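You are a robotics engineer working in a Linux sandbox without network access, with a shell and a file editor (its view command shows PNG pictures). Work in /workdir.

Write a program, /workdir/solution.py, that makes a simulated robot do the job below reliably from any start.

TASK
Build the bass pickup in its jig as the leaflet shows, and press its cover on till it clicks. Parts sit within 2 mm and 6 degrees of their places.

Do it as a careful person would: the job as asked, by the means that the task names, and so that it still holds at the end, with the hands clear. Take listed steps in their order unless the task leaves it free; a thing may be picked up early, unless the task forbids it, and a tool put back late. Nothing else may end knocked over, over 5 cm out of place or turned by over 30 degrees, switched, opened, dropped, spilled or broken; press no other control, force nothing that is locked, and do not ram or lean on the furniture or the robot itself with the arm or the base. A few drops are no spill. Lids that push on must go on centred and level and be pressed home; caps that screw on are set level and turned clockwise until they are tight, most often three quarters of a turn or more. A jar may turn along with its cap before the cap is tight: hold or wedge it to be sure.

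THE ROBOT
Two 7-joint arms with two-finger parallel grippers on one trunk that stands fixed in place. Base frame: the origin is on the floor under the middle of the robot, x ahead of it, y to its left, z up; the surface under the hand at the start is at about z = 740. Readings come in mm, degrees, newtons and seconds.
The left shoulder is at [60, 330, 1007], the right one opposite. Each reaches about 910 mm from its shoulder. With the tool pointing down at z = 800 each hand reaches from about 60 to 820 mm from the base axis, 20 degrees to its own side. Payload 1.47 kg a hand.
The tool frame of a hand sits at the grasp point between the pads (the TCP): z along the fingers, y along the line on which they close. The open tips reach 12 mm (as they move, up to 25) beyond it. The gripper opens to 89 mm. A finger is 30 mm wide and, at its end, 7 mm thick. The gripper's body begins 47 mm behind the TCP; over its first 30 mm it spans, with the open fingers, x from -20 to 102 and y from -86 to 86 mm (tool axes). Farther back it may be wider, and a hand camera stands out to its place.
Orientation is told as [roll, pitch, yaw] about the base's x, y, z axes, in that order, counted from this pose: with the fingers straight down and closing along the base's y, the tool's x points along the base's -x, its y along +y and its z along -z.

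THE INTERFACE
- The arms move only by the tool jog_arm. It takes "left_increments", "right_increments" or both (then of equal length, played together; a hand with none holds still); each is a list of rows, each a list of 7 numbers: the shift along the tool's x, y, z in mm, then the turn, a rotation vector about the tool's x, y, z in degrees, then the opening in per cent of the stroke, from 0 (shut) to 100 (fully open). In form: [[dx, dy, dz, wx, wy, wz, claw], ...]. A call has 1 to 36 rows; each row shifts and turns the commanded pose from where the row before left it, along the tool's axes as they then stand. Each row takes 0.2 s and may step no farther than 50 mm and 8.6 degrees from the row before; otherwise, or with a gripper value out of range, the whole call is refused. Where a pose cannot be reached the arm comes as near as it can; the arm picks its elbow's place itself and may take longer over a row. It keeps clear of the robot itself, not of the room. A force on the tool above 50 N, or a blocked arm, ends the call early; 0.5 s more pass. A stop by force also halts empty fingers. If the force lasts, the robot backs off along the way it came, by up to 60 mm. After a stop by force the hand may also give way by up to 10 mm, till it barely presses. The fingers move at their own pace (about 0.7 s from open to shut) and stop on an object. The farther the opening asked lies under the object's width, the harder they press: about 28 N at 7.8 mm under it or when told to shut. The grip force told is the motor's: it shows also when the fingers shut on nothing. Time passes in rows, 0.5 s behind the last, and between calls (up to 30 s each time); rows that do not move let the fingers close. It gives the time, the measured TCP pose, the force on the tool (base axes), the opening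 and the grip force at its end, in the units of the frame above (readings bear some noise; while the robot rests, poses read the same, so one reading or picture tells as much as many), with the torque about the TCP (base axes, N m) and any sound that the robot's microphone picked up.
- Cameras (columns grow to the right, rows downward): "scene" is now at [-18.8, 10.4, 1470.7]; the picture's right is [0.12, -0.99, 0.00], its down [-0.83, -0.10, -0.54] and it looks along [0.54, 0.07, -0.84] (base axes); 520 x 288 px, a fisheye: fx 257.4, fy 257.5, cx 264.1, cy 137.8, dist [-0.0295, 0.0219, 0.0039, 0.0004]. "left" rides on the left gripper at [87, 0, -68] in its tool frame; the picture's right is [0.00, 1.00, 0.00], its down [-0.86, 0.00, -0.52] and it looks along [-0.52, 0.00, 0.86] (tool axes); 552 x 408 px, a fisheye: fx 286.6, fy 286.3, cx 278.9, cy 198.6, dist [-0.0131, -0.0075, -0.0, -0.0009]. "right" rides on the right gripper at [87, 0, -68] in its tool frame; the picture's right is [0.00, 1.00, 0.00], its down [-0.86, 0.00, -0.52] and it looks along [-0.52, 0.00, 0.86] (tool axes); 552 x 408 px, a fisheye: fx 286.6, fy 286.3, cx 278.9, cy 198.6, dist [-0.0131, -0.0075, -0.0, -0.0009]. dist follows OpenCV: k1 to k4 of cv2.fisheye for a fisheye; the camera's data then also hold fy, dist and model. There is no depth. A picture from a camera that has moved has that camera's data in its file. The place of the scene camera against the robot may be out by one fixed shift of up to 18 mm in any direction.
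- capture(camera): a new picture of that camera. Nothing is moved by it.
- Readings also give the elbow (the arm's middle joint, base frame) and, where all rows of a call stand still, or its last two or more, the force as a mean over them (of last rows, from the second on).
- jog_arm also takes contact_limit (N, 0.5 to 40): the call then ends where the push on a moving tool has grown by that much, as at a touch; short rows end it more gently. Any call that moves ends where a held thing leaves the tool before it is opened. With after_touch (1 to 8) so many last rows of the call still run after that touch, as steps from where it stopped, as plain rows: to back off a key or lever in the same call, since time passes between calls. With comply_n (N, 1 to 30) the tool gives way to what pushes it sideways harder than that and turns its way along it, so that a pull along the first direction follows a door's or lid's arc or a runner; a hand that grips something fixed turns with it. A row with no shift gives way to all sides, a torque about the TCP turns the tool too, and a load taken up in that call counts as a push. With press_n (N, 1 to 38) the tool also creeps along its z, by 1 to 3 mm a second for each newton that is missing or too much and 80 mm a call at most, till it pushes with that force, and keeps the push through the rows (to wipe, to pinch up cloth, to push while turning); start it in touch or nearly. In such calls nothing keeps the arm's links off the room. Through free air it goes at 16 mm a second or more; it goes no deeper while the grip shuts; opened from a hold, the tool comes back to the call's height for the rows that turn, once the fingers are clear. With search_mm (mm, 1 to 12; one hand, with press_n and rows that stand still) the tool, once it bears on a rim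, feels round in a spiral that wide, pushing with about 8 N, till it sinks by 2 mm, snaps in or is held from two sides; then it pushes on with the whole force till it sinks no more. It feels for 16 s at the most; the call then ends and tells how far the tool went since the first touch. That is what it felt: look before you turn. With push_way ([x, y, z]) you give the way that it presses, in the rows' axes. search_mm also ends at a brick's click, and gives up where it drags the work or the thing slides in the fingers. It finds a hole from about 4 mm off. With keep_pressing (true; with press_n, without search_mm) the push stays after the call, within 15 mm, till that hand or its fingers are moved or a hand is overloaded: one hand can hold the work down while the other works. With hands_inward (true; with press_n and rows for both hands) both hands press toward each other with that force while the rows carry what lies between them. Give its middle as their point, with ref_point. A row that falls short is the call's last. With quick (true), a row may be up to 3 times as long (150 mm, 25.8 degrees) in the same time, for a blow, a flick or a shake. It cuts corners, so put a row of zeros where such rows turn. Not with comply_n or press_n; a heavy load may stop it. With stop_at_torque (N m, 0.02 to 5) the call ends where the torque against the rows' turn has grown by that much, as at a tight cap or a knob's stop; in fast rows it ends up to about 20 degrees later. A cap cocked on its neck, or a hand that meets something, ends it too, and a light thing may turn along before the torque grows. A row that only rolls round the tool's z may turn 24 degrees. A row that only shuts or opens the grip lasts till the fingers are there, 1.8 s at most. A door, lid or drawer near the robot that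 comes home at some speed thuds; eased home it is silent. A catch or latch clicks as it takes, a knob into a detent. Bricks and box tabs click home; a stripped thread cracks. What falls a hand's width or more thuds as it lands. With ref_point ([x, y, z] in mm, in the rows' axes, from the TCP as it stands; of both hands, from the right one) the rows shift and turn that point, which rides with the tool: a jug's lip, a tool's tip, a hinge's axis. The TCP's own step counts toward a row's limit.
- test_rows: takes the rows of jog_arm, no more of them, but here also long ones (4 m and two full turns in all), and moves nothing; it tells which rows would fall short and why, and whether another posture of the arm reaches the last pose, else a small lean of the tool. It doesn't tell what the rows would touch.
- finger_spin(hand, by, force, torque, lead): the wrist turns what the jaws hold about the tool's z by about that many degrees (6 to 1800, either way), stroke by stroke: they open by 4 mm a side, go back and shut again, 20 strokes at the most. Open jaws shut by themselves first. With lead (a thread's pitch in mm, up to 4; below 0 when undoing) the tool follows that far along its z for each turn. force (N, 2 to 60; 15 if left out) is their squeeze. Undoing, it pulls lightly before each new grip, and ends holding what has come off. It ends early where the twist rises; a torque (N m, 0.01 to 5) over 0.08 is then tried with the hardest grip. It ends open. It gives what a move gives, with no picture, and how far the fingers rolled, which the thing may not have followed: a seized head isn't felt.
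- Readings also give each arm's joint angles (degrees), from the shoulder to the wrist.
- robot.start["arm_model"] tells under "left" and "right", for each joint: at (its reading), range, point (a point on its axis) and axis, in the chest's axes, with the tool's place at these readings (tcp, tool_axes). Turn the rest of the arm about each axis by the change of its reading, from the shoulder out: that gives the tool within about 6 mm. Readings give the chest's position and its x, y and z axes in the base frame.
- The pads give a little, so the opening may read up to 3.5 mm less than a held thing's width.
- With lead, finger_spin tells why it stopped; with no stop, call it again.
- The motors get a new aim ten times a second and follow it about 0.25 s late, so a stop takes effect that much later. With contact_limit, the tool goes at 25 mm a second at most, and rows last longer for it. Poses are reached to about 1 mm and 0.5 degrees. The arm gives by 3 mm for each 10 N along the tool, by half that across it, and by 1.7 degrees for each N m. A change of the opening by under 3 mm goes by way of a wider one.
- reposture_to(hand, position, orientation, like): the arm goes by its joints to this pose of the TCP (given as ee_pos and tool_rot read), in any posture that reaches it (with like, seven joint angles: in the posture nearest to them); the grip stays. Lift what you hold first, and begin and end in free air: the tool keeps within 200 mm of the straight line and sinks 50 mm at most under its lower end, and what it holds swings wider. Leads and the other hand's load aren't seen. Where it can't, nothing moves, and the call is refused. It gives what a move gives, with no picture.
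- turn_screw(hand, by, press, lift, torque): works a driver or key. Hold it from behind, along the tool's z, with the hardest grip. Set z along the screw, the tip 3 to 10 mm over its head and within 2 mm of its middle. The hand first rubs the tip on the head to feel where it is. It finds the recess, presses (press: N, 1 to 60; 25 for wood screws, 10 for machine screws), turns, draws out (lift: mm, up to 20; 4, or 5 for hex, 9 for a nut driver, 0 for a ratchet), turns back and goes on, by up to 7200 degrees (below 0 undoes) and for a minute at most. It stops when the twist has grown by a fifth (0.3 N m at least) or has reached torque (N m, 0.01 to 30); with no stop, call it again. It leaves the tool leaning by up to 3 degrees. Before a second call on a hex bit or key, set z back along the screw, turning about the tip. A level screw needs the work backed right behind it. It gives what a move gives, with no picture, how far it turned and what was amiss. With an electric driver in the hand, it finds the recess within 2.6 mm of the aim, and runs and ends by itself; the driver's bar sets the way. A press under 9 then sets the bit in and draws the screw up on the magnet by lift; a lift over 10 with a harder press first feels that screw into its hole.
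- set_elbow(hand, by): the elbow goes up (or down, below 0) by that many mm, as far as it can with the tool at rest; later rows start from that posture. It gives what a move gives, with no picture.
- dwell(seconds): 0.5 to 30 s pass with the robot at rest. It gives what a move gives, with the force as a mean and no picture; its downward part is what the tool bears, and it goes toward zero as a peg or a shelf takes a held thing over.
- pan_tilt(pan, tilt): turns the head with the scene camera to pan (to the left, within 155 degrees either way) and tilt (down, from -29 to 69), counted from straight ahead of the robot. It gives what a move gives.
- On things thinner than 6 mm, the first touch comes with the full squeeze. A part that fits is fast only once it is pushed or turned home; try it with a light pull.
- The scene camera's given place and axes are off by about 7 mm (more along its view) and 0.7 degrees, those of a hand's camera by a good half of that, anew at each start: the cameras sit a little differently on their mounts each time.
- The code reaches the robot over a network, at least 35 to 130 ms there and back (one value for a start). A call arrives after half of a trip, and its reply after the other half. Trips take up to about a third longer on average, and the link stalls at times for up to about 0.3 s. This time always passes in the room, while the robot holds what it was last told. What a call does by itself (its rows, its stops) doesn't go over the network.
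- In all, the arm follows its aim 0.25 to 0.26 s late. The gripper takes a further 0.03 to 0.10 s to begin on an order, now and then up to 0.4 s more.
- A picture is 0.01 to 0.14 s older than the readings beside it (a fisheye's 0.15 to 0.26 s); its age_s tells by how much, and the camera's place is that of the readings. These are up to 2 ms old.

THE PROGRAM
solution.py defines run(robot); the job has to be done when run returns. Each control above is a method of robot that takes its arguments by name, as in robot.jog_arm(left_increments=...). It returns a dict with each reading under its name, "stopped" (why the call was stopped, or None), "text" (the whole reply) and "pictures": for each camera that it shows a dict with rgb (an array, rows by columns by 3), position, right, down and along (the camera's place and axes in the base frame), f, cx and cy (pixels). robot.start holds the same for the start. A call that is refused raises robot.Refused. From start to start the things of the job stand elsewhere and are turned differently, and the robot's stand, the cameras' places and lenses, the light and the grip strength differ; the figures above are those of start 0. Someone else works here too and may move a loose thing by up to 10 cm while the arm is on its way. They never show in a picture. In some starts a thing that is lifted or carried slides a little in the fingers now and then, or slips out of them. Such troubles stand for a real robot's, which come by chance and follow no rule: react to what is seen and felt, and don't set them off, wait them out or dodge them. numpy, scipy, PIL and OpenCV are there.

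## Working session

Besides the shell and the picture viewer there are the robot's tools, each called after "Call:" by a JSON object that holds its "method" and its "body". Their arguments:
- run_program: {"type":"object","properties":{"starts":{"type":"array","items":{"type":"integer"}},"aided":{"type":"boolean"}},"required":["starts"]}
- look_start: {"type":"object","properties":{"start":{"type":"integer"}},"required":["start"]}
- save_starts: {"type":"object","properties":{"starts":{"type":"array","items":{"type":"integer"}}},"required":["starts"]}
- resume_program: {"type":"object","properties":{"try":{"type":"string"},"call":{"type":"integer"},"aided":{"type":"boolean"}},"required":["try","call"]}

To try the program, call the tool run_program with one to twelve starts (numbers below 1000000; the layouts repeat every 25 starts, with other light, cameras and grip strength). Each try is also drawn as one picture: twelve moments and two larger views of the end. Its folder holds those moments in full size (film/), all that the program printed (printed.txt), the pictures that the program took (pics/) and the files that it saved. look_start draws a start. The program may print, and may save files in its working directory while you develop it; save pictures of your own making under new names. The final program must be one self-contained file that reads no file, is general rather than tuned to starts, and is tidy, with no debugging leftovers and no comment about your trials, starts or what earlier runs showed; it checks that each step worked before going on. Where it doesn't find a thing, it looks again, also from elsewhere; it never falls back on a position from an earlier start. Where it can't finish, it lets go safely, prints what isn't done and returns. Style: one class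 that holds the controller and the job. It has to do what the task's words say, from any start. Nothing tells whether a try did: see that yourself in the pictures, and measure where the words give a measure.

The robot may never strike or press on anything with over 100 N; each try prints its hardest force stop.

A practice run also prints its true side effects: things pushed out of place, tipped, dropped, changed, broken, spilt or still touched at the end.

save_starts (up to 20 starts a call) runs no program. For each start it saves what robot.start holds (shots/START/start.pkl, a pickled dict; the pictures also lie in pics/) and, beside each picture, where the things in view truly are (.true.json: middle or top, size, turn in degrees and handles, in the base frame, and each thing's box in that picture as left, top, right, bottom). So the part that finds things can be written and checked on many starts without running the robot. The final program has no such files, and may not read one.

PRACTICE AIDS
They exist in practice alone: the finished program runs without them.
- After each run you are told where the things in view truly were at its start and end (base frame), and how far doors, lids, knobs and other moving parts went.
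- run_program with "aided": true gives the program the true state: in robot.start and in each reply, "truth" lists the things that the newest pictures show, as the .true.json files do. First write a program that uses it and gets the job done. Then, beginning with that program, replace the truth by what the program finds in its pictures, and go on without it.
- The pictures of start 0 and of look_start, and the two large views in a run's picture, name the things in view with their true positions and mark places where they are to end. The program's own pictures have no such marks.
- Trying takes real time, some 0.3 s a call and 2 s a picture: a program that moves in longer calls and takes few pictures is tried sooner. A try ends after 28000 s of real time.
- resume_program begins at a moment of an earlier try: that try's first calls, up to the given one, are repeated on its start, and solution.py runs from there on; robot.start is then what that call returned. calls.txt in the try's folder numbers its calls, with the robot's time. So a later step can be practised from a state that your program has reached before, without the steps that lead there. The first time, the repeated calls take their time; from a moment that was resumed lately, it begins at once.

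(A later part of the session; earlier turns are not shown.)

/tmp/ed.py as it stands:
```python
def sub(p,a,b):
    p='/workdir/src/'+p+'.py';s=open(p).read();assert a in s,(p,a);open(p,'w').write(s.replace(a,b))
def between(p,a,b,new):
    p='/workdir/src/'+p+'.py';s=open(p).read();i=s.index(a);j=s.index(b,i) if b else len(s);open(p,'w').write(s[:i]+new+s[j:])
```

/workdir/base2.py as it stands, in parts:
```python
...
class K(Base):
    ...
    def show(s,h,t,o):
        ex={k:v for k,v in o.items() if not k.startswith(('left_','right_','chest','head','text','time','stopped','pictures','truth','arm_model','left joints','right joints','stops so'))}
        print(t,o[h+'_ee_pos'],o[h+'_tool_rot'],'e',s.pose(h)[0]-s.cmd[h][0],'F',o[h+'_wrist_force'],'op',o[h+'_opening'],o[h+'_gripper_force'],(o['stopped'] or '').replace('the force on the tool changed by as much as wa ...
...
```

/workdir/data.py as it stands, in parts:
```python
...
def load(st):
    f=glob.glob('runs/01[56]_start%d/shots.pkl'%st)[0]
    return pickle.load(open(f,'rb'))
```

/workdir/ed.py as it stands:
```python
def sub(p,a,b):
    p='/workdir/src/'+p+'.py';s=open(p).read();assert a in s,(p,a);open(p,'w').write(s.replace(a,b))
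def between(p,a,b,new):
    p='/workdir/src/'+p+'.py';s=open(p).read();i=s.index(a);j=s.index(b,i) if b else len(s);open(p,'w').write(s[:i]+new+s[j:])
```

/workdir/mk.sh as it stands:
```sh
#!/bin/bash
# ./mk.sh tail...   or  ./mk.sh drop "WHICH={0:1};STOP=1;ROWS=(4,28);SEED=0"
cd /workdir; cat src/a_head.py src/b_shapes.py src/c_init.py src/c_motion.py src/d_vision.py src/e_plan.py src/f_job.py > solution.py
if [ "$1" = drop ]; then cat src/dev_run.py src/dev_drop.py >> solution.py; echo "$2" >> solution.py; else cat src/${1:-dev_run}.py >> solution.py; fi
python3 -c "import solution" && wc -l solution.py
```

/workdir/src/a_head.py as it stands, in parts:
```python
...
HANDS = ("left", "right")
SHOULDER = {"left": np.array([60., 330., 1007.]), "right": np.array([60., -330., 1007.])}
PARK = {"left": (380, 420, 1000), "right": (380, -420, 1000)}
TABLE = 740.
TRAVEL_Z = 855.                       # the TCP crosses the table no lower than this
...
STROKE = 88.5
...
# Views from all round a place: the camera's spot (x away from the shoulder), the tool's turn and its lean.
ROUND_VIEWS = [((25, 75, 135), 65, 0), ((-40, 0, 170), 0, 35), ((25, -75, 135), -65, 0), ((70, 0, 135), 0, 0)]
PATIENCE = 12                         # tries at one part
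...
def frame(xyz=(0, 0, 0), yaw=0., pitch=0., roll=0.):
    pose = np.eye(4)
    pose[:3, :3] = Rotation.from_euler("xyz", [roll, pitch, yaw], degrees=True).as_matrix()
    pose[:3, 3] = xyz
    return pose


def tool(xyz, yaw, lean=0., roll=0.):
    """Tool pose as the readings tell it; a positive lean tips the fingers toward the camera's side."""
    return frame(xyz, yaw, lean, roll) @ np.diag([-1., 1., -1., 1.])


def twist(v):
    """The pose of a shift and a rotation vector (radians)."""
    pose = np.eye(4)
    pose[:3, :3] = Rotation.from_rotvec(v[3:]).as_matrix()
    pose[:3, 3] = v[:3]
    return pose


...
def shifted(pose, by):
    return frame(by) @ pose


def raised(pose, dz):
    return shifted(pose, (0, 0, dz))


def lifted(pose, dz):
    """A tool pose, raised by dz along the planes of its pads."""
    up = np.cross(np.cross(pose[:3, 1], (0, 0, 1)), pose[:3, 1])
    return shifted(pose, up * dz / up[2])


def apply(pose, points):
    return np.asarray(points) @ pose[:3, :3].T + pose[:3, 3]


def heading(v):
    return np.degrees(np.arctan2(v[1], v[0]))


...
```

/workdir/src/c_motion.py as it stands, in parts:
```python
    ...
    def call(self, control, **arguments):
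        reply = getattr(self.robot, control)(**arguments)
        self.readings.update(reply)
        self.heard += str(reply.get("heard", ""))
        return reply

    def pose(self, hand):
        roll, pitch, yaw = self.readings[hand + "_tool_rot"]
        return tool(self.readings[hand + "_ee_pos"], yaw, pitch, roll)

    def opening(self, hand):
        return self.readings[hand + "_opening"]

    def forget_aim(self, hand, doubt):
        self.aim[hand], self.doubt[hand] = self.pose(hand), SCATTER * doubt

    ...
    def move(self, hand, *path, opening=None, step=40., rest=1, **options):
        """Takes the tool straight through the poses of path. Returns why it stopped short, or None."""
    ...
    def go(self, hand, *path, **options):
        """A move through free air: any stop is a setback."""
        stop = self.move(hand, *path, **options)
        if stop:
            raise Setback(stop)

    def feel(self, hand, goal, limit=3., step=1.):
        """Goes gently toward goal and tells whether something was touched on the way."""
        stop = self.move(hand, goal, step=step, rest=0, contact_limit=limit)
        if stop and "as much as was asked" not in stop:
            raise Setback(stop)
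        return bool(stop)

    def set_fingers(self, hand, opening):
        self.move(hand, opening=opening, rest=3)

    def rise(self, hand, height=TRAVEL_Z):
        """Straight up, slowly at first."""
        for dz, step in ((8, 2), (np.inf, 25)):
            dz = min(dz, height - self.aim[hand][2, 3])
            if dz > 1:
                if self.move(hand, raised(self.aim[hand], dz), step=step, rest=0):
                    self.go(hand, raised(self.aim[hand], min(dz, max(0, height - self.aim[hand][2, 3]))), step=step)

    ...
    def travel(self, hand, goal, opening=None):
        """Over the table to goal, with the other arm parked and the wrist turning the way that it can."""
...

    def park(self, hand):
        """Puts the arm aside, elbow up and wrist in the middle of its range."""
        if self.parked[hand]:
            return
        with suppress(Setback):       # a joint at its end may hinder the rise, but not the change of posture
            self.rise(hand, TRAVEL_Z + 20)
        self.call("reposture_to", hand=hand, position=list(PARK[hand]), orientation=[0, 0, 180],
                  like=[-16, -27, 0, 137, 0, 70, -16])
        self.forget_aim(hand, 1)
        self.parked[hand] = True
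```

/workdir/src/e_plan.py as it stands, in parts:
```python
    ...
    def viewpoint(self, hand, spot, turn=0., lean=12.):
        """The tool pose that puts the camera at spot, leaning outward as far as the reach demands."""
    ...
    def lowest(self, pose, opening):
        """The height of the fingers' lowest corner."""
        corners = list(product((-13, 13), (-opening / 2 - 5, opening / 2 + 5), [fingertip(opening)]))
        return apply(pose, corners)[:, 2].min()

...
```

Call:
{"method": "run_program", "body": {"starts": [25,26,27,29], "aided": true}}

```text
start 25: the program ran to its end; ended at 2060 s after 1185 calls; force stops 0; side effects: none; picture: runs/029_start25/film.png
truly, at the start (base frame, mm): pickup baseplate middle [588.0, 238.0, 750.0], turned -102.0 degrees; ferrite bar middle [541.0, 103.0, 757.0], turned -97.0 degrees; wound coil middle [603.0, 36.0, 746.0], turned -95.0 degrees; wound coil middle [699.0, 322.0, 746.0], turned 147.0 degrees; pole piece middle [491.0, 215.0, 752.0], turned 129.0 degrees; pole piece middle [683.0, 192.0, 752.0], turned 156.0 degrees; pole piece middle [575.0, -75.0, 752.0], turned 37.0 degrees; pole piece middle [759.0, 115.0, 752.0], turned -86.0 degrees; pole piece middle [503.0, -90.0, 752.0], turned 81.0 degrees; pole piece middle [671.0, 261.0, 752.0], turned 5.0 degrees; pole piece middle [558.0, -3.0, 752.0], turned 38.0 degrees; pole piece middle [592.0, 159.0, 752.0], turned 63.0 degrees; pickup cover middle [531.0, -176.0, 750.0], turned 173.0 degrees; magnet rest middle [541.0, 103.0, 747.0], turned -97.0 degrees; pole holder middle [685.0, -130.0, 747.0], turned -90.0 degrees
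truly, at the end (base frame, mm): pickup baseplate middle [675.0, 60.0, 769.0], turned 90.0 degrees; ferrite bar middle [675.0, 60.0, 764.0], turned -90.0 degrees; wound coil middle [489.0, -11.0, 751.0], turned -45.0 degrees; wound coil middle [686.0, 60.0, 773.0], turned 90.0 degrees; pole piece middle [491.0, 215.0, 752.0], turned 129.0 degrees; pole piece middle [683.0, 192.0, 752.0], turned 156.0 degrees; pole piece middle [575.0, -75.0, 752.0], turned 37.0 degrees; pole piece middle [503.0, -90.0, 752.0], turned 81.0 degrees; pole piece middle [671.0, 261.0, 752.0], turned 6.0 degrees; pole piece middle [538.0, -2.0, 745.0], turned 86.0 degrees; pole piece middle [592.0, 159.0, 752.0], turned 63.0 degrees; pickup cover middle [531.0, -176.0, 750.0], turned 173.0 degrees; magnet rest middle [541.0, 103.0, 747.0], turned -97.0 degrees; pole holder middle [685.0, -130.0, 747.0], turned -90.0 degrees; leaflet middle [923.0, 93.0, 873.0], turned -84.0 degrees
Setback: the coil slipped out of the fingers
Setback: the coil slipped out of the fingers
Setback: the coil slipped out of the fingers
Setback: the coil slipped out of the fingers
Setback: right hand out of reach, approached as far as the arm can
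built 3 robot time 2060.2 real 1989

start 26: the program ran to its end; ended at 788 s after 510 calls; force stops 0; side effects: none; picture: runs/029_start26/film.png
truly, at the start (base frame, mm): pickup baseplate middle [536.0, 199.0, 750.0], turned -108.0 degrees; ferrite bar middle [515.0, -15.0, 757.0], turned -90.0 degrees; wound coil middle [599.0, 104.0, 746.0], turned 18.0 degrees; wound coil middle [702.0, 105.0, 746.0], turned -91.0 degrees; pole piece middle [691.0, -394.0, 752.0], turned -159.0 degrees; pole piece middle [726.0, -375.0, 752.0], turned -150.0 degrees; pole piece middle [766.0, -276.0, 752.0], turned 74.0 degrees; pole piece middle [606.0, -268.0, 752.0], turned -78.0 degrees; pole piece middle [600.0, 43.0, 752.0], turned 117.0 degrees; pole piece middle [766.0, -186.0, 752.0], turned -128.0 degrees; pole piece middle [747.0, -72.0, 752.0], turned -82.0 degrees; pole piece middle [505.0, -360.0, 752.0], turned -45.0 degrees; pickup cover middle [515.0, -147.0, 750.0], turned -14.0 degrees; magnet rest middle [515.0, -15.0, 747.0], turned -90.0 degrees; pole holder middle [685.0, -230.0, 747.0], turned -90.0 degrees
truly, at the end (base frame, mm): pickup baseplate middle [675.0, -40.0, 769.0], turned -90.0 degrees; ferrite bar middle [675.0, -40.0, 764.0], turned -90.0 degrees; wound coil middle [687.0, -40.0, 773.0], turned 90.0 degrees; wound coil middle [664.0, -40.0, 773.0], turned -90.0 degrees; pole piece middle [691.0, -394.0, 752.0], turned -159.0 degrees; pole piece middle [726.0, -375.0, 752.0], turned -150.0 degrees; pole piece middle [766.0, -276.0, 752.0], turned 74.0 degrees; pole piece middle [606.0, -268.0, 752.0], turned -78.0 degrees; pole piece middle [581.0, 4.0, 745.0], turned 175.0 degrees; pole piece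 middle [766.0, -186.0, 752.0], turned -128.0 degrees; pole piece middle [747.0, -72.0, 752.0], turned -82.0 degrees; pole piece middle [505.0, -360.0, 752.0], turned -45.0 degrees; pickup cover middle [515.0, -147.0, 750.0], turned -14.0 degrees; magnet rest middle [515.0, -15.0, 747.0], turned -90.0 degrees; pole holder middle [685.0, -230.0, 747.0], turned -90.0 degrees; leaflet middle [940.0, -86.0, 873.0], turned -78.0 degrees
Setback: the coil slipped out of the fingers
Setback: the coil slipped out of the fingers
Setback: the coil slipped out of the fingers
Setback: the coil slipped out of the fingers
Setback: the coil slipped out of the fingers
built 4 robot time 788.1 real 670

start 27: the program ran to its end; ended at 746 s after 460 calls; force stops 0; side effects: none; picture: runs/029_start27/film.png
truly, at the start (base frame, mm): pickup baseplate middle [446.0, 225.0, 751.0], turned -139.0 degrees; ferrite bar middle [459.0, 71.0, 757.0], turned -105.0 degrees; wound coil middle [621.0, 312.0, 746.0], turned 33.0 degrees; wound coil middle [636.0, 205.0, 746.0], turned 55.0 degrees; pole piece middle [509.0, -151.0, 752.0], turned -92.0 degrees; pole piece middle [421.0, -22.0, 752.0], turned 12.0 degrees; pole piece middle [642.0, -77.0, 752.0], turned 169.0 degrees; pole piece middle [675.0, 88.0, 752.0], turned 153.0 degrees; pole piece middle [366.0, 147.0, 752.0], turned -79.0 degrees; pole piece middle [749.0, -172.0, 752.0], turned -42.0 degrees; pole piece middle [457.0, -48.0, 752.0], turned 25.0 degrees; pole piece middle [616.0, -239.0, 752.0], turned 37.0 degrees; pickup cover middle [416.0, -166.0, 750.0], turned -46.0 degrees; pole holder middle [585.0, -130.0, 747.0], turned -90.0 degrees; magnet rest middle [459.0, 71.0, 747.0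], turned -105.0 degrees; leaflet middle [836.0, 94.0, 873.0], turned -97.0 degrees
truly, at the end (base frame, mm): pickup baseplate middle [575.0, 60.0, 769.0], turned 90.0 degrees; ferrite bar middle [575.0, 59.0, 764.0], turned -90.0 degrees; wound coil middle [587.0, 60.0, 773.0], turned -90.0 degrees; wound coil middle [564.0, 60.0, 773.0], turned -90.0 degrees; pole piece middle [509.0, -151.0, 752.0], turned -92.0 degrees; pole piece middle [421.0, -22.0, 752.0], turned 12.0 degrees; pole piece middle [642.0, -77.0, 752.0], turned 169.0 degrees; pole piece middle [675.0, 88.0, 752.0], turned 153.0 degrees; pole piece middle [366.0, 147.0, 752.0], turned -79.0 degrees; pole piece middle [457.0, -48.0, 752.0], turned 25.0 degrees; pole piece middle [616.0, -239.0, 752.0], turned 37.0 degrees; pickup cover middle [416.0, -166.0, 750.0], turned -46.0 degrees; magnet rest middle [459.0, 71.0, 747.0], turned -105.0 degrees; pole holder middle [585.0, -130.0, 747.0], turned -90.0 degrees; leaflet middle [836.0, 94.0, 873.0], turned -97.0 degrees; tuning machine middle [655.0, -574.0, 758.0], turned -90.0 degrees
Setback: the coil slipped out of the fingers
Setback: the coil slipped out of the fingers
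Setback: the coil slipped out of the fingers
Setback: the coil slipped out of the fingers
Setback: the coil slipped out of the fingers
built 4 robot time 746.1 real 623

start 29: the program ran to its end; ended at 1745 s after 989 calls; force stops 0; side effects: bp coil1 is still touched; picture: runs/029_start29/film.png
truly, at the start (base frame, mm): pickup baseplate middle [508.0, 157.0, 751.0], turned -170.0 degrees; ferrite bar middle [517.0, -23.0, 757.0], turned -96.0 degrees; wound coil middle [617.0, 221.0, 746.0], turned 131.0 degrees; wound coil middle [740.0, 186.0, 746.0], turned -146.0 degrees; pole piece middle [587.0, 18.0, 752.0], turned 63.0 degrees; pole piece middle [592.0, 111.0, 752.0], turned -75.0 degrees; pole piece middle [602.0, -303.0, 752.0], turned -123.0 degrees; pole piece middle [632.0, -303.0, 752.0], turned 95.0 degrees; pole piece middle [496.0, 67.0, 752.0], turned 124.0 degrees; pole piece middle [582.0, -264.0, 752.0], turned 27.0 degrees; pole piece middle [521.0, -222.0, 752.0], turned -114.0 degrees; pole piece middle [451.0, -79.0, 752.0], turned 68.0 degrees; pickup cover middle [570.0, -142.0, 750.0], turned -143.0 degrees; magnet rest middle [517.0, -23.0, 747.0], turned -96.0 degrees; pole holder middle [685.0, -180.0, 747.0], turned -90.0 degrees
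truly, at the end (base frame, mm): pickup baseplate middle [675.0, 10.0, 769.0], turned 90.0 degrees; wound coil middle [686.0, 10.0, 773.0], turned 90.0 degrees; wound coil middle [531.0, 153.0, 850.0], turned -160.0 degrees; pole piece middle [587.0, 18.0, 752.0], turned 63.0 degrees; pole piece middle [592.0, 111.0, 752.0], turned -75.0 degrees; pole piece middle [602.0, -303.0, 752.0], turned -123.0 degrees; pole piece middle [632.0, -303.0, 752.0], turned 95.0 degrees; pole piece middle [496.0, 67.0, 752.0], turned 124.0 degrees; pole piece middle [582.0, -264.0, 752.0], turned 27.0 degrees; pole piece middle [521.0, -222.0, 752.0], turned -114.0 degrees; pole piece middle [451.0, -79.0, 752.0], turned 68.0 degrees; pickup cover middle [570.0, -142.0, 750.0], turned -143.0 degrees; magnet rest middle [517.0, -23.0, 747.0], turned -96.0 degrees; pole holder middle [685.0, -180.0, 747.0], turned -90.0 degrees; leaflet middle [939.0, -4.0, 873.0], turned -77.0 degrees
Setback: the coil slipped out of the fingers
Setback: the coil slipped out of the fingers
Setback: left hand out of reach, approached as far as the arm can
Setback: left hand out of reach, approached as far as the arm can
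Setback: it found no way there; nothing moved
Setback: left hand out of reach, approached as far as the arm can
Setback: the coil slipped out of the fingers
Setback: the coil slipped out of the fingers
Setback: the coil slipped out of the fingers
Setback: left hand out of reach, approached as far as the arm can
Setback: it found no way there; nothing moved
Setback: it found no way there; nothing moved
Setback: it found no way there; nothing moved
Setback: it found no way there; nothing moved
Setback: it found no way there; nothing moved
Not done: seating the coil, seating the pole, seating the pole, seating the pole, seating the pole, seating the pole, seating the pole, seating the pole, seating the pole, seating the cover, pressing the cover home
built 3 robot time 1745.3 real 1604
```

```bash
cd /workdir; python3 lg.py 029 | cut -c1-900; grep "out of reach" runs/029_start2[59]/log.txt | grep '!!' | cut -c1-330
```

```text
== 029_start25 
  225 DROP coil new coil(712,247,746,100,180) 
  291 DROP coil new coil(690,70,773,96,180) found coil(690,70,768,-1,0,96) 
  455 DROP coil new coil(686,61,773,90,180) found coil(686,61,768,1,0,90) push_home SEATED drag new coil(574,12,746,-96,0) new piece(538,-2,745,86,90) 
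  702 DROP coil new coil(578,9,751,-88,90) found fallen coil(578,9,740,0,0,92) put_down new coil(489,-11,751,-45,90) found fallen coil(489,-11,740,0,0,135) put_down new coil(488,-13,751,-45,90) found fallen coil(487,-12,740,0,0,135) put_down found fallen coil(489,-12,740,0,0,135) put_down found fallen coil(489,-11,740,0,0,135) put_down found fallen coil(490,-10,740,0,0,135) put_down 1773 !! jog_arm None None [[right hand out of reach, approached as far as the arm can, row 3 (row 3: the arm is str 1773 !right hand out of reach, approached as far as the arm can found fallen coil(488,-12,740,0,0,135) put_down found fallen coil(489,-11,740,0,0,135)
== 029_start26 
  233 DROP coil new coil(605,87,746,18,0) new piece(585,4,745,175,90) 
  296 DROP coil new coil(616,72,746,22,0) new piece(581,4,745,175,90) 
  404 DROP coil new coil(687,-40,773,90,180) SEATED 
  560 DROP coil new coil(678,60,746,-160,0) 
  665 DROP coil SEATED
== 029_start27 
  239 DROP coil new coil(619,276,746,9,0) 
  307 DROP coil new coil(619,270,746,21,0) 
  374 DROP coil new coil(612,223,755,0,14) found coil(613,223,749,6,11,180) SEATED 
  591 DROP coil new coil(643,174,746,37,0) 
  659 DROP coil new coil(645,160,746,24,0) SEATED
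== 029_start29 
  228 DROP coil found coil(615,221,741,0,0,137) 358 !! jog_arm None None [[left hand out of reach, approached as far as the arm can, row 1 (row 1: the arm is stre 
  358 DROP coil new coil(620,201,746,138,0) 363 !! jog_arm None None [[left hand out of reach, approached as far as the arm can, row 1 (row 1: joint 6 at its  364 !! jog_arm None None [[left hand out of reach, approached as far as the arm can, row 2 (row 2: joint 6 at its  428 !! jog_arm None None [[left hand out of reach, approached as far as the arm can, row 11 (row 11: joint 6 at it 428 !left hand out of reach, approached as far as the arm can 431 !! jog_arm None None [[left hand out of reach, approached as far as the arm can, row 1 (row 1: joint 6 at its  found coil(620,201,741,0,0,138) 541 !! jog_arm None None [[left hand out of reach, approached as far as the arm can, row 5 (row 5: joint 6 at its  541 !left hand out of reach, approached as far as the arm can found coil(620,201,741,0,0,138) 653 !! jog_arm None None [[left hand out of reach, approached as far as the arm can, row 5 (r
  782 DROP coil new coil(638,203,746,132,0) SEATED drag new coil(726,257,746,-146,0) 
  956 DROP coil new coil(710,229,746,-170,0) 
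  1023 DROP coil new coil(708,249,751,-171,90) found fallen coil(707,250,741,0,0,9) put_down new coil(559,153,751,-135,90) found fallen coil(559,152,741,0,0,45) put_down new coil(554,158,751,-135,90) found fallen coil(553,158,741,0,0,45) put_down new coil(489,117,751,136,90) found fallen coil(489,118,741,0,0,136) put_down 1728 !! jog_arm None None [[left hand out of reach, approached as far as the arm can, row 12 (row 12: joint 6, 7 at 1728 !left hand out of reach, approached as far as the arm can 1732 !! jog_arm None None [[left hand out of reach, approached as far as the arm can, row 3 (row 3: joint 6, 7 at i
runs/029_start25/log.txt:1773.1   !! jog_arm None None [[right hand out of reach, approached as far as the arm can, row 3 (row 3: the arm is stretched; short by 9.0 mm and 1.0 degrees)]] [right, [697.60, -128.40, 900.60], 88.50]
runs/029_start29/log.txt: 358.3   !! jog_arm None None [[left hand out of reach, approached as far as the arm can, row 1 (row 1: the arm is stretched; short by 9.0 mm and 2.0 degrees)]] [left, [618.60, 202.20, 810.10], 22.30]
runs/029_start29/log.txt: 363.2   !! jog_arm None None [[left hand out of reach, approached as far as the arm can, row 1 (row 1: joint 6 at its end (1 is at the shoulder); short by 23.0 mm and 0.0 degrees)]] [left, [618.80, 203.00, 824.40], 0.20]
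runs/029_start29/log.txt: 364.2   !! jog_arm None None [[left hand out of reach, approached as far as the arm can, row 2 (row 2: joint 6 at its end (1 is at the shoulder); short by 24.0 mm and 0.0 degrees)]] [left, [615.90, 204.10, 850.60], 0.20]
runs/029_start29/log.txt: 428.6   !! jog_arm None None [[left hand out of reach, approached as far as the arm can, row 11 (row 11: joint 6 at its end (1 is at the shoulder); short by 7.0 mm and 7.0 degrees)]] [left, [625.90, 199.70, 854.90], 88.20]
runs/029_start29/log.txt: 431.2   !! jog_arm None None [[left hand out of reach, approached as far as the arm can, row 1 (row 1: joint 6 at its end (1 is at the shoulder); short by 9.0 mm and 0.0 degrees)]] [left, [624.10, 199.70, 865.40], 88.20]
runs/029_start29/log.txt: 541.2   !! jog_arm None None [[left hand out of reach, approached as far as the arm can, row 5 (row 5: joint 6 at its end (1 is at the shoulder); short by 6.0 mm and 3.0 degrees)]] [left, [614.40, 202.00, 855.60], 88.30]
runs/029_start29/log.txt: 653.1   !! jog_arm None None [[left hand out of reach, approached as far as the arm can, row 5 (row 5: joint 6 at its end (1 is at the shoulder); short by 7.0 mm and 6.0 degrees)]] [left, [612.80, 199.60, 856.60], 88.40]
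runs/029_start29/log.txt:1728.8   !! jog_arm None None [[left hand out of reach, approached as far as the arm can, row 12 (row 12: joint 6, 7 at its end (1 is at the shoulder); short by 5.0 mm and 5.0 degrees)]] [left, [526.50, 148.00, 811.50], 12.90]
runs/029_start29/log.txt:1732.9   !! jog_arm None None [[left hand out of reach, approached as far as the arm can, row 3 (row 3: joint 6, 7 at its end (1 is at the shoulder); short by 19.0 mm and 0.0 degrees)]] [left, [524.30, 150.10, 856.80], 12.90]
```

```bash
cd /workdir; awk '$1>225 && $1<440' runs/029_start29/log.txt | grep -v "  find \|search\|fit" | cut -c1-200; grep -n "reposture" runs/029_start29/calls.txt | head -20 | tr '\n' ';'; ls runs/029_start29 runs/029_start29/film | head -30; cat runs/029_start29/pics/$(ls runs/029_start29/pics | grep json | sed -n 60p) | head -c 600
```

```text
 225.4 insert [-0.15 11.64  8.    0.    0.   -0.12]
 228.2   ~~ SLID coil [-1.52 -0.16 36.  ] [616.00, 221.00, 746.00] tilt 0 open 27.30 jog_arm
 228.2   ~~ INJECT coil row 0 [617.3 219.5 807.8]
 230.2 SETBACK in insert the coil slipped out of the fingers
 235.7 survey
 269.0 find_stray coil
 308.5  -> find_stray [<kind=coil pose=[615.46 220.87 740.63   0.     0.   136.64] astray=True>]
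 308.5 take <item=<kind=coil pose=[615.46 220.87 740.63   0.     0.   136.64] astray=True> hand=left held=[ -0.     0.    31.06 180.     0.   180.  ] pose=[615.46 220.87 771.7  180.    -0.   -43.36] m
 352.1     feel False at [616.  220.3 772. ] miss [ 0.04 -0.6  -0.11] F [-0.40, 1.00, 0.90]
 353.5     shut 22.30 21.90
 354.7 insert [-0.15 11.64  8.    0.    0.   -0.12]
 358.3   !! jog_arm None None [[left hand out of reach, approached as far as the arm can, row 1 (row 1: the arm is stretched; short by 9.0 mm and 2.0 degrees)]] [left, [618.60, 202.20, 810.10], 22.30]
 358.3   ~~ INJECT coil row 5 [618.6 202.2 810.1]
 360.8   ~~ NEW wound coil [620.00, 201.00, 746.00] 138.00 0 jog_arm [619.4 202.8 817.9]
 360.8 SETBACK in insert the coil slipped out of the fingers
 363.2   !! jog_arm None None [[left hand out of reach, approached as far as the arm can, row 1 (row 1: joint 6 at its end (1 is at the shoulder); short by 23.0 mm and 0.0 degrees)]] [left, [618.80, 2
 364.2   !! jog_arm None None [[left hand out of reach, approached as far as the arm can, row 2 (row 2: joint 6 at its end (1 is at the shoulder); short by 24.0 mm and 0.0 degrees)]] [left, [615.90, 2
 369.6 survey
 401.5 find_stray coil
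 428.6   !! jog_arm None None [[left hand out of reach, approached as far as the arm can, row 11 (row 11: joint 6 at its end (1 is at the shoulder); short by 7.0 mm and 7.0 degrees)]] [left, [625.90, 
 428.6 SETBACK in find_stray left hand out of reach, approached as far as the arm can
 428.6 SETBACK in survey left hand out of reach, approached as far as the arm can
 431.2   !! jog_arm None None [[left hand out of reach, approached as far as the arm can, row 1 (row 1: joint 6 at its end (1 is at the shoulder); short by 9.0 mm and 0.0 degrees)]] [left, [624.10, 19
 436.5 survey
1:1 3.4 s reposture_to;2:2 6.6 s reposture_to;33:33 51.7 s reposture_to;73:73 108.1 s reposture_to;161:161 235.7 s reposture_to;174:174 254.0 s reposture_to;187:187 275.8 s reposture_to;229:229 369.6 s reposture_to;242:242 386.5 s reposture_to;255:255 408.6 s reposture_to;272:272 436.5 s reposture_to;285:285 453.4 s reposture_to;298:298 474.9 s reposture_to;326:326 548.6 s reposture_to;339:339 565.4 s reposture_to;352:352 587.1 s reposture_to;380:380 661.4 s reposture_to;393:393 678.0 s reposture_to;406:406 699.4 s reposture_to;447:447 788.9 s reposture_to;runs/029_start29:
calls.txt
film
film.png
log.txt
pics
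printed.txt
shots.pkl
solution.py

runs/029_start29/film:
00_0s.png
01_52s.png
02_89s.png
03_152s.png
04_236s.png
05_398s.png
06_569s.png
07_806s.png
08_995s.png
09_1237s.png
10_1445s.png
11_1745s.png
{"position": [675.2, 260.6, 903.9], "right": [0.8545, -0.5195, -0.0], "down": [-0.4436, -0.7298, 0.5202], "along": [-0.2702, -0.4445, -0.8541], "f": 286.6, "cx": 278.9, "cy": 198.6, "fy": 286.3, "dist": [-0.0131, -0.0075, -0.0, -0.0009], "model": "fisheye", "age_s": 0.243}
```

```bash
cd /workdir; awk '$1>690 && $1<900' runs/029_start25/log.txt | grep -v "  find \|search" | cut -c1-220; awk '$2>700 && $2<716' runs/029_start25/calls.txt | tr '\n' ';'; awk '$2>845 && $2<880' runs/029_start25/calls.txt | tr '\n' ';'; cat src/dev_init.py
```

```text
 692.8     fit T:coil [96] [574.49  11.81 740.89  -0.    -0.03  84.48] q 0.92 d [ 0.19 -0.34  0.45 -0.   -0.02  0.08] [[574.00, 12.00], 740.00, -96.00, 0]
 697.6     feel False at [575.4  20.5 771.7] miss [ 0.04 -0.27 -0.03] F [0.30, -0.60, 0.70]
 699.0     shut 22.20 26.80
 700.1 insert [  0.22 -11.41   8.     0.     0.     0.03]
 702.9   ~~ SLID coil [ 1.03 -4.47 51.19] [578.00, 9.00, 751.00] tilt 90 open 27.10 jog_arm
 702.9   ~~ NEW pole piece [538.00, -2.00, 745.00] 86.00 90 jog_arm [574.9  21.  827.5]
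 702.9   ~~ INJECT coil row 1 [574.9  21.  827.5]
 705.4   ~~ NEW wound coil [578.00, 9.00, 751.00] -88.00 90 jog_arm [574.9  20.9 835.4]
 705.4 SETBACK in insert the coil slipped out of the fingers
 710.6 survey
 776.5 find_stray coil
 815.3  -> find_stray [<kind=fallen coil pose=[578.39   8.63 740.14   0.     0.    92.11] astray=True>]
 815.3 take <item=<kind=fallen coil pose=[578.39   8.63 740.14   0.     0.    92.11] astray=True> hand=left held=[ -0.     0.    35.04 180.     0.   180.  ] pose=[578.39   8.63 775.18 180.    -0.   -87.89] margin=6.00 co
 851.5     fit T:fallen coil [117] [578.27   8.38 740.17  -0.    -0.01  92.25] q 0.89 d [-0.24  0.12  0.03 -0.   -0.01  0.15] [[578.00, 9.00], 740.00, -88.00, 90]
 854.3     fit T:fallen coil [118] [578.03   8.68 740.44   0.    -0.03  91.97] q 0.94 d [ 0.3   0.23  0.28  0.   -0.02 -0.29] [[578.00, 9.00], 740.00, -88.00, 90]
 858.5     feel False at [577.9   8.8 774.5] miss [-0.13  0.12 -0.84] F [0.30, 0.00, -0.50]
 860.6     shut 12.70 27.00
 862.0 put_down [  0.22 -11.41   8.     0.     0.     0.03]
 872.1     feel True at [500.   -0.6 775.4] miss [-0.07 -0.56  4.06] F [-0.50, -0.20, -0.30]
 874.4   ~~ NEW wound coil [500.00, 0.00, 751.00] -45.00 90 jog_arm [499.8  -0.3 775.4]
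 879.4   ~~ NEW wound coil [489.00, -11.00, 751.00] -45.00 90 jog_arm [474.4 -25.6 787.5]
 882.2 survey
435 700.1 s jog_arm;436 701.5 s jog_arm;437 702.9 s jog_arm;438 705.4 s jog_arm;439 706.8 s jog_arm;440 707.9 s jog_arm;441 710.6 s reposture_to;442 713.5 s jog_arm;443 714.6 s dwell;444 714.7 s capture;514 846.9 s jog_arm;515 847.7 s jog_arm;516 850.5 s jog_arm;517 851.5 s dwell;518 851.6 s capture;519 853.2 s jog_arm;520 854.3 s dwell;521 854.3 s capture;522 855.5 s jog_arm;523 858.5 s jog_arm;524 860.6 s jog_arm;525 862.0 s jog_arm;526 863.6 s jog_arm;527 864.6 s jog_arm;528 866.9 s jog_arm;529 868.3 s jog_arm;530 872.1 s jog_arm;531 872.9 s jog_arm;532 874.4 s jog_arm;533 879.4 s jog_arm;

class PickupBuilder:
    def __init__(self, robot):
        self.robot = robot
        self.readings = dict(robot.start)
        self.heard = ""
        self.aim, self.doubt = {}, {}
        self.claw = {hand: 100. for hand in HANDS}
        self.parked = {hand: False for hand in HANDS}
        for hand in HANDS:
            self.forget_aim(hand, 1)
```

```bash
cd /workdir; cat > src/dev_top.py <<'EOF'

np.set_printoptions(precision=1,suppress=True,linewidth=200)
class T(PickupBuilder):
    def __init__(s,robot):
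        s.robot=robot;s.readings=dict(robot.start);s.heard='';s.aim={};s.doubt={};s.load=None;s.claw={h:100*s.opening(h)/STROKE for h in HANDS}
        for h in HANDS: s.forget_aim(h,1)
    def coil(s):
        t=[t for t in s.readings['truth'] if t['name']=='wound coil' and t['centre'][0]<620]
        return (t[0]['centre'],t[0]['yaw'],t[0]['tilt']) if t else None
def run(robot):
    b=T(robot);h='left';print(b.pose(h)[:3,3],b.opening(h),b.coil())
    op=39;pose=raised(b.aim[h],740+14.3-b.lowest(b.aim[h],op));near=pose@frame((0,12,0))
    b.go(h,pose,near,step=2);print(b.pose(h)[:3,3],b.coil())
    for k in range(1,9):
        b.go(h,raised(near@frame((0,3*k,0)),1.1*k),step=2);print(k,b.pose(h)[:3,3],b.coil(),b.readings[h+'_wrist_force'])
        if k in(2,5): robot.capture(camera=h)
EOF
./mk.sh dev_top
```

```text
1306 solution.py
```

Call:
{"method": "resume_program", "body": {"try": "029_start25", "call": 532, "aided": true}}

```text
start 25: the program ran to its end; ended at 877 s after 11 calls; force stops 0; side effects: none; picture: runs/030_start25/film.png
truly, at the start (base frame, mm): pickup baseplate middle [588.0, 238.0, 750.0], turned -102.0 degrees; ferrite bar middle [541.0, 103.0, 757.0], turned -97.0 degrees; wound coil middle [603.0, 36.0, 746.0], turned -95.0 degrees; wound coil middle [699.0, 322.0, 746.0], turned 147.0 degrees; pole piece middle [491.0, 215.0, 752.0], turned 129.0 degrees; pole piece middle [683.0, 192.0, 752.0], turned 156.0 degrees; pole piece middle [575.0, -75.0, 752.0], turned 37.0 degrees; pole piece middle [759.0, 115.0, 752.0], turned -86.0 degrees; pole piece middle [503.0, -90.0, 752.0], turned 81.0 degrees; pole piece middle [671.0, 261.0, 752.0], turned 5.0 degrees; pole piece middle [558.0, -3.0, 752.0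], turned 38.0 degrees; pole piece middle [592.0, 159.0, 752.0], turned 63.0 degrees; pickup cover middle [531.0, -176.0, 750.0], turned 173.0 degrees; magnet rest middle [541.0, 103.0, 747.0], turned -97.0 degrees; pole holder middle [685.0, -130.0, 747.0], turned -90.0 degrees
truly, at the end (base frame, mm): pickup baseplate middle [675.0, 60.0, 769.0], turned 90.0 degrees; ferrite bar middle [540.0, 103.0, 757.0], turned -96.0 degrees; wound coil middle [587.0, 4.0, 751.0], turned -99.0 degrees; wound coil middle [709.0, 253.0, 746.0], turned 126.0 degrees; pole piece middle [491.0, 215.0, 752.0], turned 129.0 degrees; pole piece middle [683.0, 192.0, 752.0], turned 156.0 degrees; pole piece middle [575.0, -75.0, 752.0], turned 37.0 degrees; pole piece middle [503.0, -90.0, 752.0], turned 81.0 degrees; pole piece middle [658.0, 251.0, 745.0], turned -52.0 degrees; pole piece middle [556.0, -4.0, 752.0], turned 38.0 degrees; pole piece middle [592.0, 159.0, 752.0], turned 63.0 degrees; pickup cover middle [531.0, -176.0, 750.0], turned 173.0 degrees; magnet rest middle [541.0, 103.0, 747.0], turned -97.0 degrees; pole holder middle [685.0, -130.0, 747.0], turned -90.0 degrees
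[499.9   0.2 784.1] 39.1 ([587.0, 4.0, 751.0], -99.0, 90)
[491.8  -8.6 777.8] ([587.0, 4.0, 751.0], -99.0, 90)
1 [488.6 -10.2 779.8] ([587.0, 4.0, 751.0], -99.0, 90) [-0.6, 0.3, 0.6]
2 [487.3 -12.2 780.7] ([587.0, 4.0, 751.0], -99.0, 90) [0.3, 0.2, -0.8]
3 [485.  -14.5 782. ] ([587.0, 4.0, 751.0], -99.0, 90) [-1.4, 0.9, 0.9]
4 [483.3 -16.7 782.8] ([587.0, 4.0, 751.0], -99.0, 90) [-0.5, 1.4, 0.1]
5 [481.5 -19.1 783.9] ([587.0, 4.0, 751.0], -99.0, 90) [0.0, 0.3, -0.7]
6 [478.7 -21.5 784.8] ([587.0, 4.0, 751.0], -99.0, 90) [0.4, -0.1, -0.2]
7 [476.7 -23.6 785.7] ([587.0, 4.0, 751.0], -99.0, 90) [0.2, -0.1, 0.0]
8 [474.3 -24.9 787.1] ([587.0, 4.0, 751.0], -99.0, 90) [0.0, -0.8, -0.1]
```

```bash
cd /workdir; cat > src/dev_top.py <<'EOF'

np.set_printoptions(precision=1,suppress=True,linewidth=200)
class T(PickupBuilder):
    def __init__(s,robot):
        s.robot=robot;s.readings=dict(robot.start);s.heard='';s.aim={};s.doubt={};s.load=None;s.claw={h:100*s.opening(h)/STROKE for h in HANDS}
        for h in HANDS: s.forget_aim(h,1)
    def coil(s):
        t=[t for t in s.readings['truth'] if t['name']=='wound coil' and t['centre'][0]<620]
        return (t[0]['centre'],t[0]['yaw'],t[0]['tilt']) if t else None
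def run(robot):
    b=T(robot);h='left';b.rise(h,830)
    b.go(h,tool((587,4,830),81),opening=20);b.go(h,tool((587,4,775),81),step=8);b.set_fingers(h,0);print(b.opening(h),b.coil())
    b.rise(h,830);b.go(h,tool((470,0,830),90));b.go(h,tool((470,0,785),90),step=10);b.feel(h,tool((470,0,770),90),2);b.set_fingers(h,39)
    print(b.pose(h)[:3,3],b.opening(h),b.coil())
    op=39;pose=raised(b.aim[h],740+14.3-b.lowest(b.aim[h],op));near=pose@frame((0,12,0))
    b.go(h,pose,near,step=2);print(b.pose(h)[:3,3],b.coil())
    for k in range(1,9):
        b.go(h,raised(near@frame((0,3*k,0)),1.1*k),step=2);print(k,b.pose(h)[:3,3],b.coil())
        if k in(2,5): robot.capture(camera=h)
EOF
./mk.sh dev_top
```

```text
1309 solution.py
```

Call:
{"method": "resume_program", "body": {"try": "029_start25", "call": 532, "aided": true}}

```text
start 25: the program ran to its end; ended at 896 s after 22 calls; force stops 0; side effects: none; picture: runs/031_start25/film.png
truly, at the start (base frame, mm): pickup baseplate middle [588.0, 238.0, 750.0], turned -102.0 degrees; ferrite bar middle [541.0, 103.0, 757.0], turned -97.0 degrees; wound coil middle [603.0, 36.0, 746.0], turned -95.0 degrees; wound coil middle [699.0, 322.0, 746.0], turned 147.0 degrees; pole piece middle [491.0, 215.0, 752.0], turned 129.0 degrees; pole piece middle [683.0, 192.0, 752.0], turned 156.0 degrees; pole piece middle [575.0, -75.0, 752.0], turned 37.0 degrees; pole piece middle [759.0, 115.0, 752.0], turned -86.0 degrees; pole piece middle [503.0, -90.0, 752.0], turned 81.0 degrees; pole piece middle [671.0, 261.0, 752.0], turned 5.0 degrees; pole piece middle [558.0, -3.0, 752.0], turned 38.0 degrees; pole piece middle [592.0, 159.0, 752.0], turned 63.0 degrees; pickup cover middle [531.0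, -176.0, 750.0], turned 173.0 degrees; magnet rest middle [541.0, 103.0, 747.0], turned -97.0 degrees; pole holder middle [685.0, -130.0, 747.0], turned -90.0 degrees
truly, at the end (base frame, mm): pickup baseplate middle [675.0, 60.0, 769.0], turned 90.0 degrees; ferrite bar middle [540.0, 103.0, 757.0], turned -96.0 degrees; wound coil middle [451.0, 0.0, 751.0], turned -90.0 degrees; wound coil middle [709.0, 253.0, 746.0], turned 126.0 degrees; pole piece middle [491.0, 215.0, 752.0], turned 129.0 degrees; pole piece middle [683.0, 192.0, 752.0], turned 156.0 degrees; pole piece middle [575.0, -75.0, 752.0], turned 37.0 degrees; pole piece middle [759.0, 115.0, 752.0], turned -86.0 degrees; pole piece middle [503.0, -90.0, 752.0], turned 81.0 degrees; pole piece middle [556.0, -4.0, 752.0], turned 38.0 degrees; pole piece middle [592.0, 159.0, 752.0], turned 63.0 degrees; pickup cover middle [531.0, -176.0, 750.0], turned 173.0 degrees; magnet rest middle [541.0, 103.0, 747.0], turned -97.0 degrees; pole holder middle [685.0, -130.0, 747.0], turned -90.0 degrees
13.0 ([587.0, 4.0, 751.0], -99.0, 90)
[470.8  -0.1 774.7] 39.5 ([471.0, 0.0, 751.0], -90.0, 90)
[458.1  -0.1 778.8] ([471.0, 0.0, 751.0], -90.0, 90)
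1 [455.6   0.7 779.7] ([469.0, 1.0, 751.0], -90.0, 90)
2 [452.9   0.3 780.8] ([466.0, 0.0, 751.0], -90.0, 90)
3 [449.4  -0.1 782.1] ([463.0, 0.0, 751.0], -90.0, 90)
4 [446.5  -0.2 783.1] ([460.0, 0.0, 751.0], -90.0, 90)
5 [443.8  -0.3 784.1] ([456.0, 0.0, 751.0], -90.0, 90)
6 [439.9  -0.3 785.3] ([454.0, 0.0, 751.0], -90.0, 90)
7 [437.4  -0.3 786.4] ([451.0, 0.0, 751.0], -90.0, 90)
8 [435.   -0.4 786.3] ([451.0, 0.0, 751.0], -90.0, 90)
```

```bash
cd /workdir; python3 - <<'EOF'
s=open('src/dev_top.py').read()
i=s.index("    b.rise(h,830);b.go(h,tool((470,0,830),90))")
s=s[:i]+'''    held=inv(b.pose(h))@frame((587,4,740),81);b.rise(h,830);b.go(h,tool((470,0,830),90))
    J=lambda: b.readings[h+'_joint angles']
    for yaw in (90,):
        pose=frame((470,0,740),yaw)@frame((0,0,6),roll=38)@inv(held)
        b.go(h,raised(pose,50),raised(pose,14),step=15);print(b.feel(h,pose,2),b.pose(h)[:3,3],b.coil(),J());robot.capture(camera='scene')
        b.set_fingers(h,19);print(b.coil(),b.readings[h+'_wrist_force'])
        b.go(h,lifted(b.aim[h],14),step=3);print(b.coil());b.rise(h);print(b.coil())
    b.jig={};b.things=[];b.parked={'left':False,'right':True};b.mount={h:frame((87,0,-68))}
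    for place in ((615,221),(575,110),(500,100),(450,250),(700,-40)):
        b.park(h);print(place)
        for sp,t,l in ROUND_VIEWS+[((-45,60,135),125,0),((45,60,135),45,0),((45,-60,135),-45,0),((-45,-60,135),-125,0)]:
            if t==125: b.park(h)
            radial=frame((*place,769),heading(np.array([*place,0])-SHOULDER[h]));p=b.viewpoint(h,apply(radial,sp),t,l)
            if p is None: print('  ',t,'none');continue
            t0=b.readings['time']
            try: b.travel(h,p,STROKE);print('  ',t,l,np.round(J()).astype(int),round(b.readings['time']-t0,1))
            except Setback as e: print(e,J());break
'''
open('src/dev_top.py','w').write(s)
EOF
./mk.sh dev_top
```

```text
1319 solution.py
```

Call:
{"method": "resume_program", "body": {"try": "029_start25", "call": 532, "aided": true}}

```text
start 25: the program ran to its end; ended at 1130 s after 141 calls; force stops 0; side effects: none; picture: runs/032_start25/film.png
truly, at the start (base frame, mm): pickup baseplate middle [588.0, 238.0, 750.0], turned -102.0 degrees; ferrite bar middle [541.0, 103.0, 757.0], turned -97.0 degrees; wound coil middle [603.0, 36.0, 746.0], turned -95.0 degrees; wound coil middle [699.0, 322.0, 746.0], turned 147.0 degrees; pole piece middle [491.0, 215.0, 752.0], turned 129.0 degrees; pole piece middle [683.0, 192.0, 752.0], turned 156.0 degrees; pole piece middle [575.0, -75.0, 752.0], turned 37.0 degrees; pole piece middle [759.0, 115.0, 752.0], turned -86.0 degrees; pole piece middle [503.0, -90.0, 752.0], turned 81.0 degrees; pole piece middle [671.0, 261.0, 752.0], turned 5.0 degrees; pole piece middle [558.0, -3.0, 752.0], turned 38.0 degrees; pole piece middle [592.0, 159.0, 752.0], turned 63.0 degrees; pickup cover middle [531.0, -176.0, 750.0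], turned 173.0 degrees; magnet rest middle [541.0, 103.0, 747.0], turned -97.0 degrees; pole holder middle [685.0, -130.0, 747.0], turned -90.0 degrees
truly, at the end (base frame, mm): pickup baseplate middle [675.0, 60.0, 769.0], turned 90.0 degrees; ferrite bar middle [540.0, 103.0, 757.0], turned -96.0 degrees; wound coil middle [469.0, 0.0, 751.0], turned -90.0 degrees; wound coil middle [709.0, 253.0, 746.0], turned 126.0 degrees; pole piece middle [491.0, 215.0, 752.0], turned 129.0 degrees; pole piece middle [683.0, 192.0, 752.0], turned 156.0 degrees; pole piece middle [575.0, -75.0, 752.0], turned 37.0 degrees; pole piece middle [503.0, -90.0, 752.0], turned 81.0 degrees; pole piece middle [658.0, 251.0, 745.0], turned -52.0 degrees; pole piece middle [556.0, -4.0, 752.0], turned 38.0 degrees; pole piece middle [592.0, 159.0, 752.0], turned 63.0 degrees; pickup cover middle [531.0, -176.0, 750.0], turned 173.0 degrees; pole holder middle [685.0, -130.0, 747.0], turned -90.0 degrees; magnet rest middle [541.0, 103.0, 747.0], turned -97.0 degrees; leaflet middle [923.0, 93.0, 873.0], turned -84.0 degrees
13.4 ([587.0, 4.0, 751.0], -99.0, 90)
False [491.9   0.3 773.2] ([477.0, 0.0, 754.0], -90.0, 128) [2.3, 68.7, 50.7, 64.1, -22.4, 93.8, -43.6]
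([475.0, 0.0, 753.0], -90.0, 115) [0.2, 0.1, -0.1]
([469.0, 0.0, 751.0], -90.0, 90)
([469.0, 0.0, 751.0], -90.0, 90)
(615, 221)
   65 0 [ -2  27  15 104  -9  50  79] 4.5
   0 35 [  -7   13    8  131 -120   -5  111] 7.0
   -65 0 [-43  52  69 100 -52  67 -41] 9.8
   0 0 [-40  41  60 106 -42  59  27] 6.9
   125 none
   45 0 [ -1  26  15 106  -8  49  57] 4.3
   -45 0 [-17  29  31 106 -19  51 -39] 7.7
   -125 none
(575, 110)
   65 0 [  5  27  21 105 -12  50  82] 4.7
   0 35 [  -6   13   19  132 -123   -3  112] 7.2
   -65 0 [-33  52  71 102 -54  67 -40] 9.4
   0 0 [-30  42  62 107 -43  59  28] 6.9
   125 none
   45 0 [  5  26  21 107 -12  50  60] 4.7
   -45 0 [-11  30  38 107 -23  51 -36] 7.7
   -125 none
(500, 100)
   65 0 [  1  17  29 121 -12  45  82] 4.7
   0 35 [-64  -4  86 164 -18 -19  15] 7.1
   -65 0 [ 79  26 -56 120  29  49 -95] 8.5
   0 0 [ 93  33 -70 122  40  52 -28] 7.0
   125 none
   45 0 [  2  15  27 123 -10  44  59] 4.6
   -45 0 [-13  18  41 123 -16  45 -40] 7.9
   -125 none
(450, 250)
   65 0 [-15  -1  28 142   1  39  76] 4.4
   0 none
   -65 0 [ -9  -1  19 142   0  39 -77] 9.2
   0 0 [-11  -4  22 146   3  39  -2] 6.9
   125 none
   45 0 [-12  -2  25 144   2  39  53] 3.7
   -45 0 [ -6  -2  17 144   1  39 -54] 8.0
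   -125 none
(700, -40)
   65 0 [ 26  62  12  47 -14  62  76] 6.2
   0 35 [ 14  34  13 109 -45   4  36] 7.0
   -65 0 [ 13  67  40  47 -39  66 -58] 7.1
   0 0 [ 14  61  32  56 -33  60  13] 7.0
   125 none
   45 0 [ 24  59  14  54 -15  58  56] 6.0
   -45 0 [ 15  62  30  54 -28  61 -39] 8.1
   -125 none
```

```bash
cd /workdir; cat > e6.py <<'EOF'
from ed import *
between('c_motion','''    def park(self, hand):''',None,'''    def repose(self, hand, pose, joints):
        """Takes the arm by its joints to a tool pose, in the posture nearest to the given one."""
        angles = Rotation.from_matrix(pose[:3, :3] * (-1, 1, -1)).as_euler("xyz", degrees=True)
        self.call("reposture_to", hand=hand, position=pose[:3, 3].tolist(), orientation=angles.tolist(), like=list(joints))
        self.forget_aim(hand, 1)

    def pose_at(self, hand, joints):
        """The tool pose at some joint angles."""
        arm = self.robot.start["arm_model"][hand]
        pose = frame(arm["tcp"])
        pose[:3, :3] = np.transpose(arm["tool_axes"])
        for angle, point, axis in zip(np.radians(joints - arm["at"])[::-1], arm["point"][::-1], arm["axis"][::-1]):
            pose = frame(point) @ twist(np.r_[0, 0, 0, angle * np.array(axis)]) @ inv(frame(point)) @ pose
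        return shifted(pose, self.readings["chest position"])

    def untangle(self, hand):
        """Lifts an arm that has wound itself up, and unwinds its joints bit by bit."""
        now = np.array(self.readings[hand + "_joint angles"])
        high, ready = now.copy(), np.array(PARK_JOINTS)
        high[[1, 3]] = ready[[1, 3]] = 0, 100
        for a, b in ((now, high), (high, ready)):
            for joints in np.linspace(a, b, int(abs(b - a).max() / 25) + 2)[1:]:
                self.repose(hand, self.pose_at(hand, joints), joints.tolist())

    def park(self, hand):
        """Puts the arm aside, elbow up and wrist in the middle of its range."""
        if self.parked[hand]:
            return
        with suppress(Setback):       # a joint at its end may hinder the rise, but not a change of posture
            self.rise(hand, TRAVEL_Z + 20)
        try:
            self.repose(hand, tool(PARK[hand], 180), PARK_JOINTS)
        except self.robot.Refused:
            self.untangle(hand)
            self.repose(hand, tool(PARK[hand], 180), PARK_JOINTS)
        self.parked[hand] = True

''')
sub('a_head','''TABLE = 740.''','''PARK_JOINTS = (-16, -27, 0, 137, 0, 70, -16)
TABLE = 740.''')
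sub('a_head','''[((25, 75, 135), 65, 0), ((-40, 0, 170), 0, 35), ((25, -75, 135), -65, 0), ((70, 0, 135), 0, 0)]''','''[((25, 75, 135), 65, 0), ((-45, 10, 165), 80, 30), ((25, -75, 135), -65, 0), ((70, 0, 135), 0, 0)]''')
s=open('src/dev_top.py').read()
s=s.replace("b.go(h,raised(pose,50),raised(pose,14),step=15);print(b.feel(h,pose,2),","b.go(h,raised(pose,50),raised(pose,14),step=15);print(b.feel(h,raised(pose,-6),2),b.move(h,raised(b.aim[h],.3),rest=0),")
s=s.replace("+[((-45,60,135),125,0),((45,60,135),45,0),((45,-60,135),-45,0),((-45,-60,135),-125,0)]","")
s=s.replace("def run(robot):\n","def run(robot):\n    robot.start['arm_model']=%r\n"%__import__('pickle').load(open(sorted(__import__('glob').glob('shots/*/start.pkl'))[0],'rb'))['arm_model'])
s+='''    for like,P in (([0,20,20,110,170,-60,170],tool((526,148,880),120)),([175,-20,-170,120,0,60,0],tool((560,200,880),170)),([0,20,0,110,-170,-70,-120],tool((600,200,880),150))):
        b.park(h);b.parked[h]=False
        try:
            now=np.array(J());hi=np.array(like,float);hi[[1,3]]=0,100
            for a,c in ((now,hi),(hi,np.array(like,float))):
                for j in np.linspace(a,c,9)[1:-1]: b.repose(h,b.pose_at(h,j),j.tolist())
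            b.repose(h,P,like);print('tangled',J(),b.pose(h)[:3,3],b.pose_at(h,np.array(J()))[:3,3])
            t0=b.readings['time'];u=b.repose
            def rp(*a): u(*a);print('    ',np.round(J()).astype(int),b.pose(h)[:3,3])
            b.repose=rp;b.park(h);b.repose=u;print('parked',J(),b.readings['time']-t0)
        except robot.Refused as e: print('refused',e,J())
'''
open('src/dev_top.py','w').write(s)
EOF
python3 e6.py; ./mk.sh dev_top
```

```text
1358 solution.py
```

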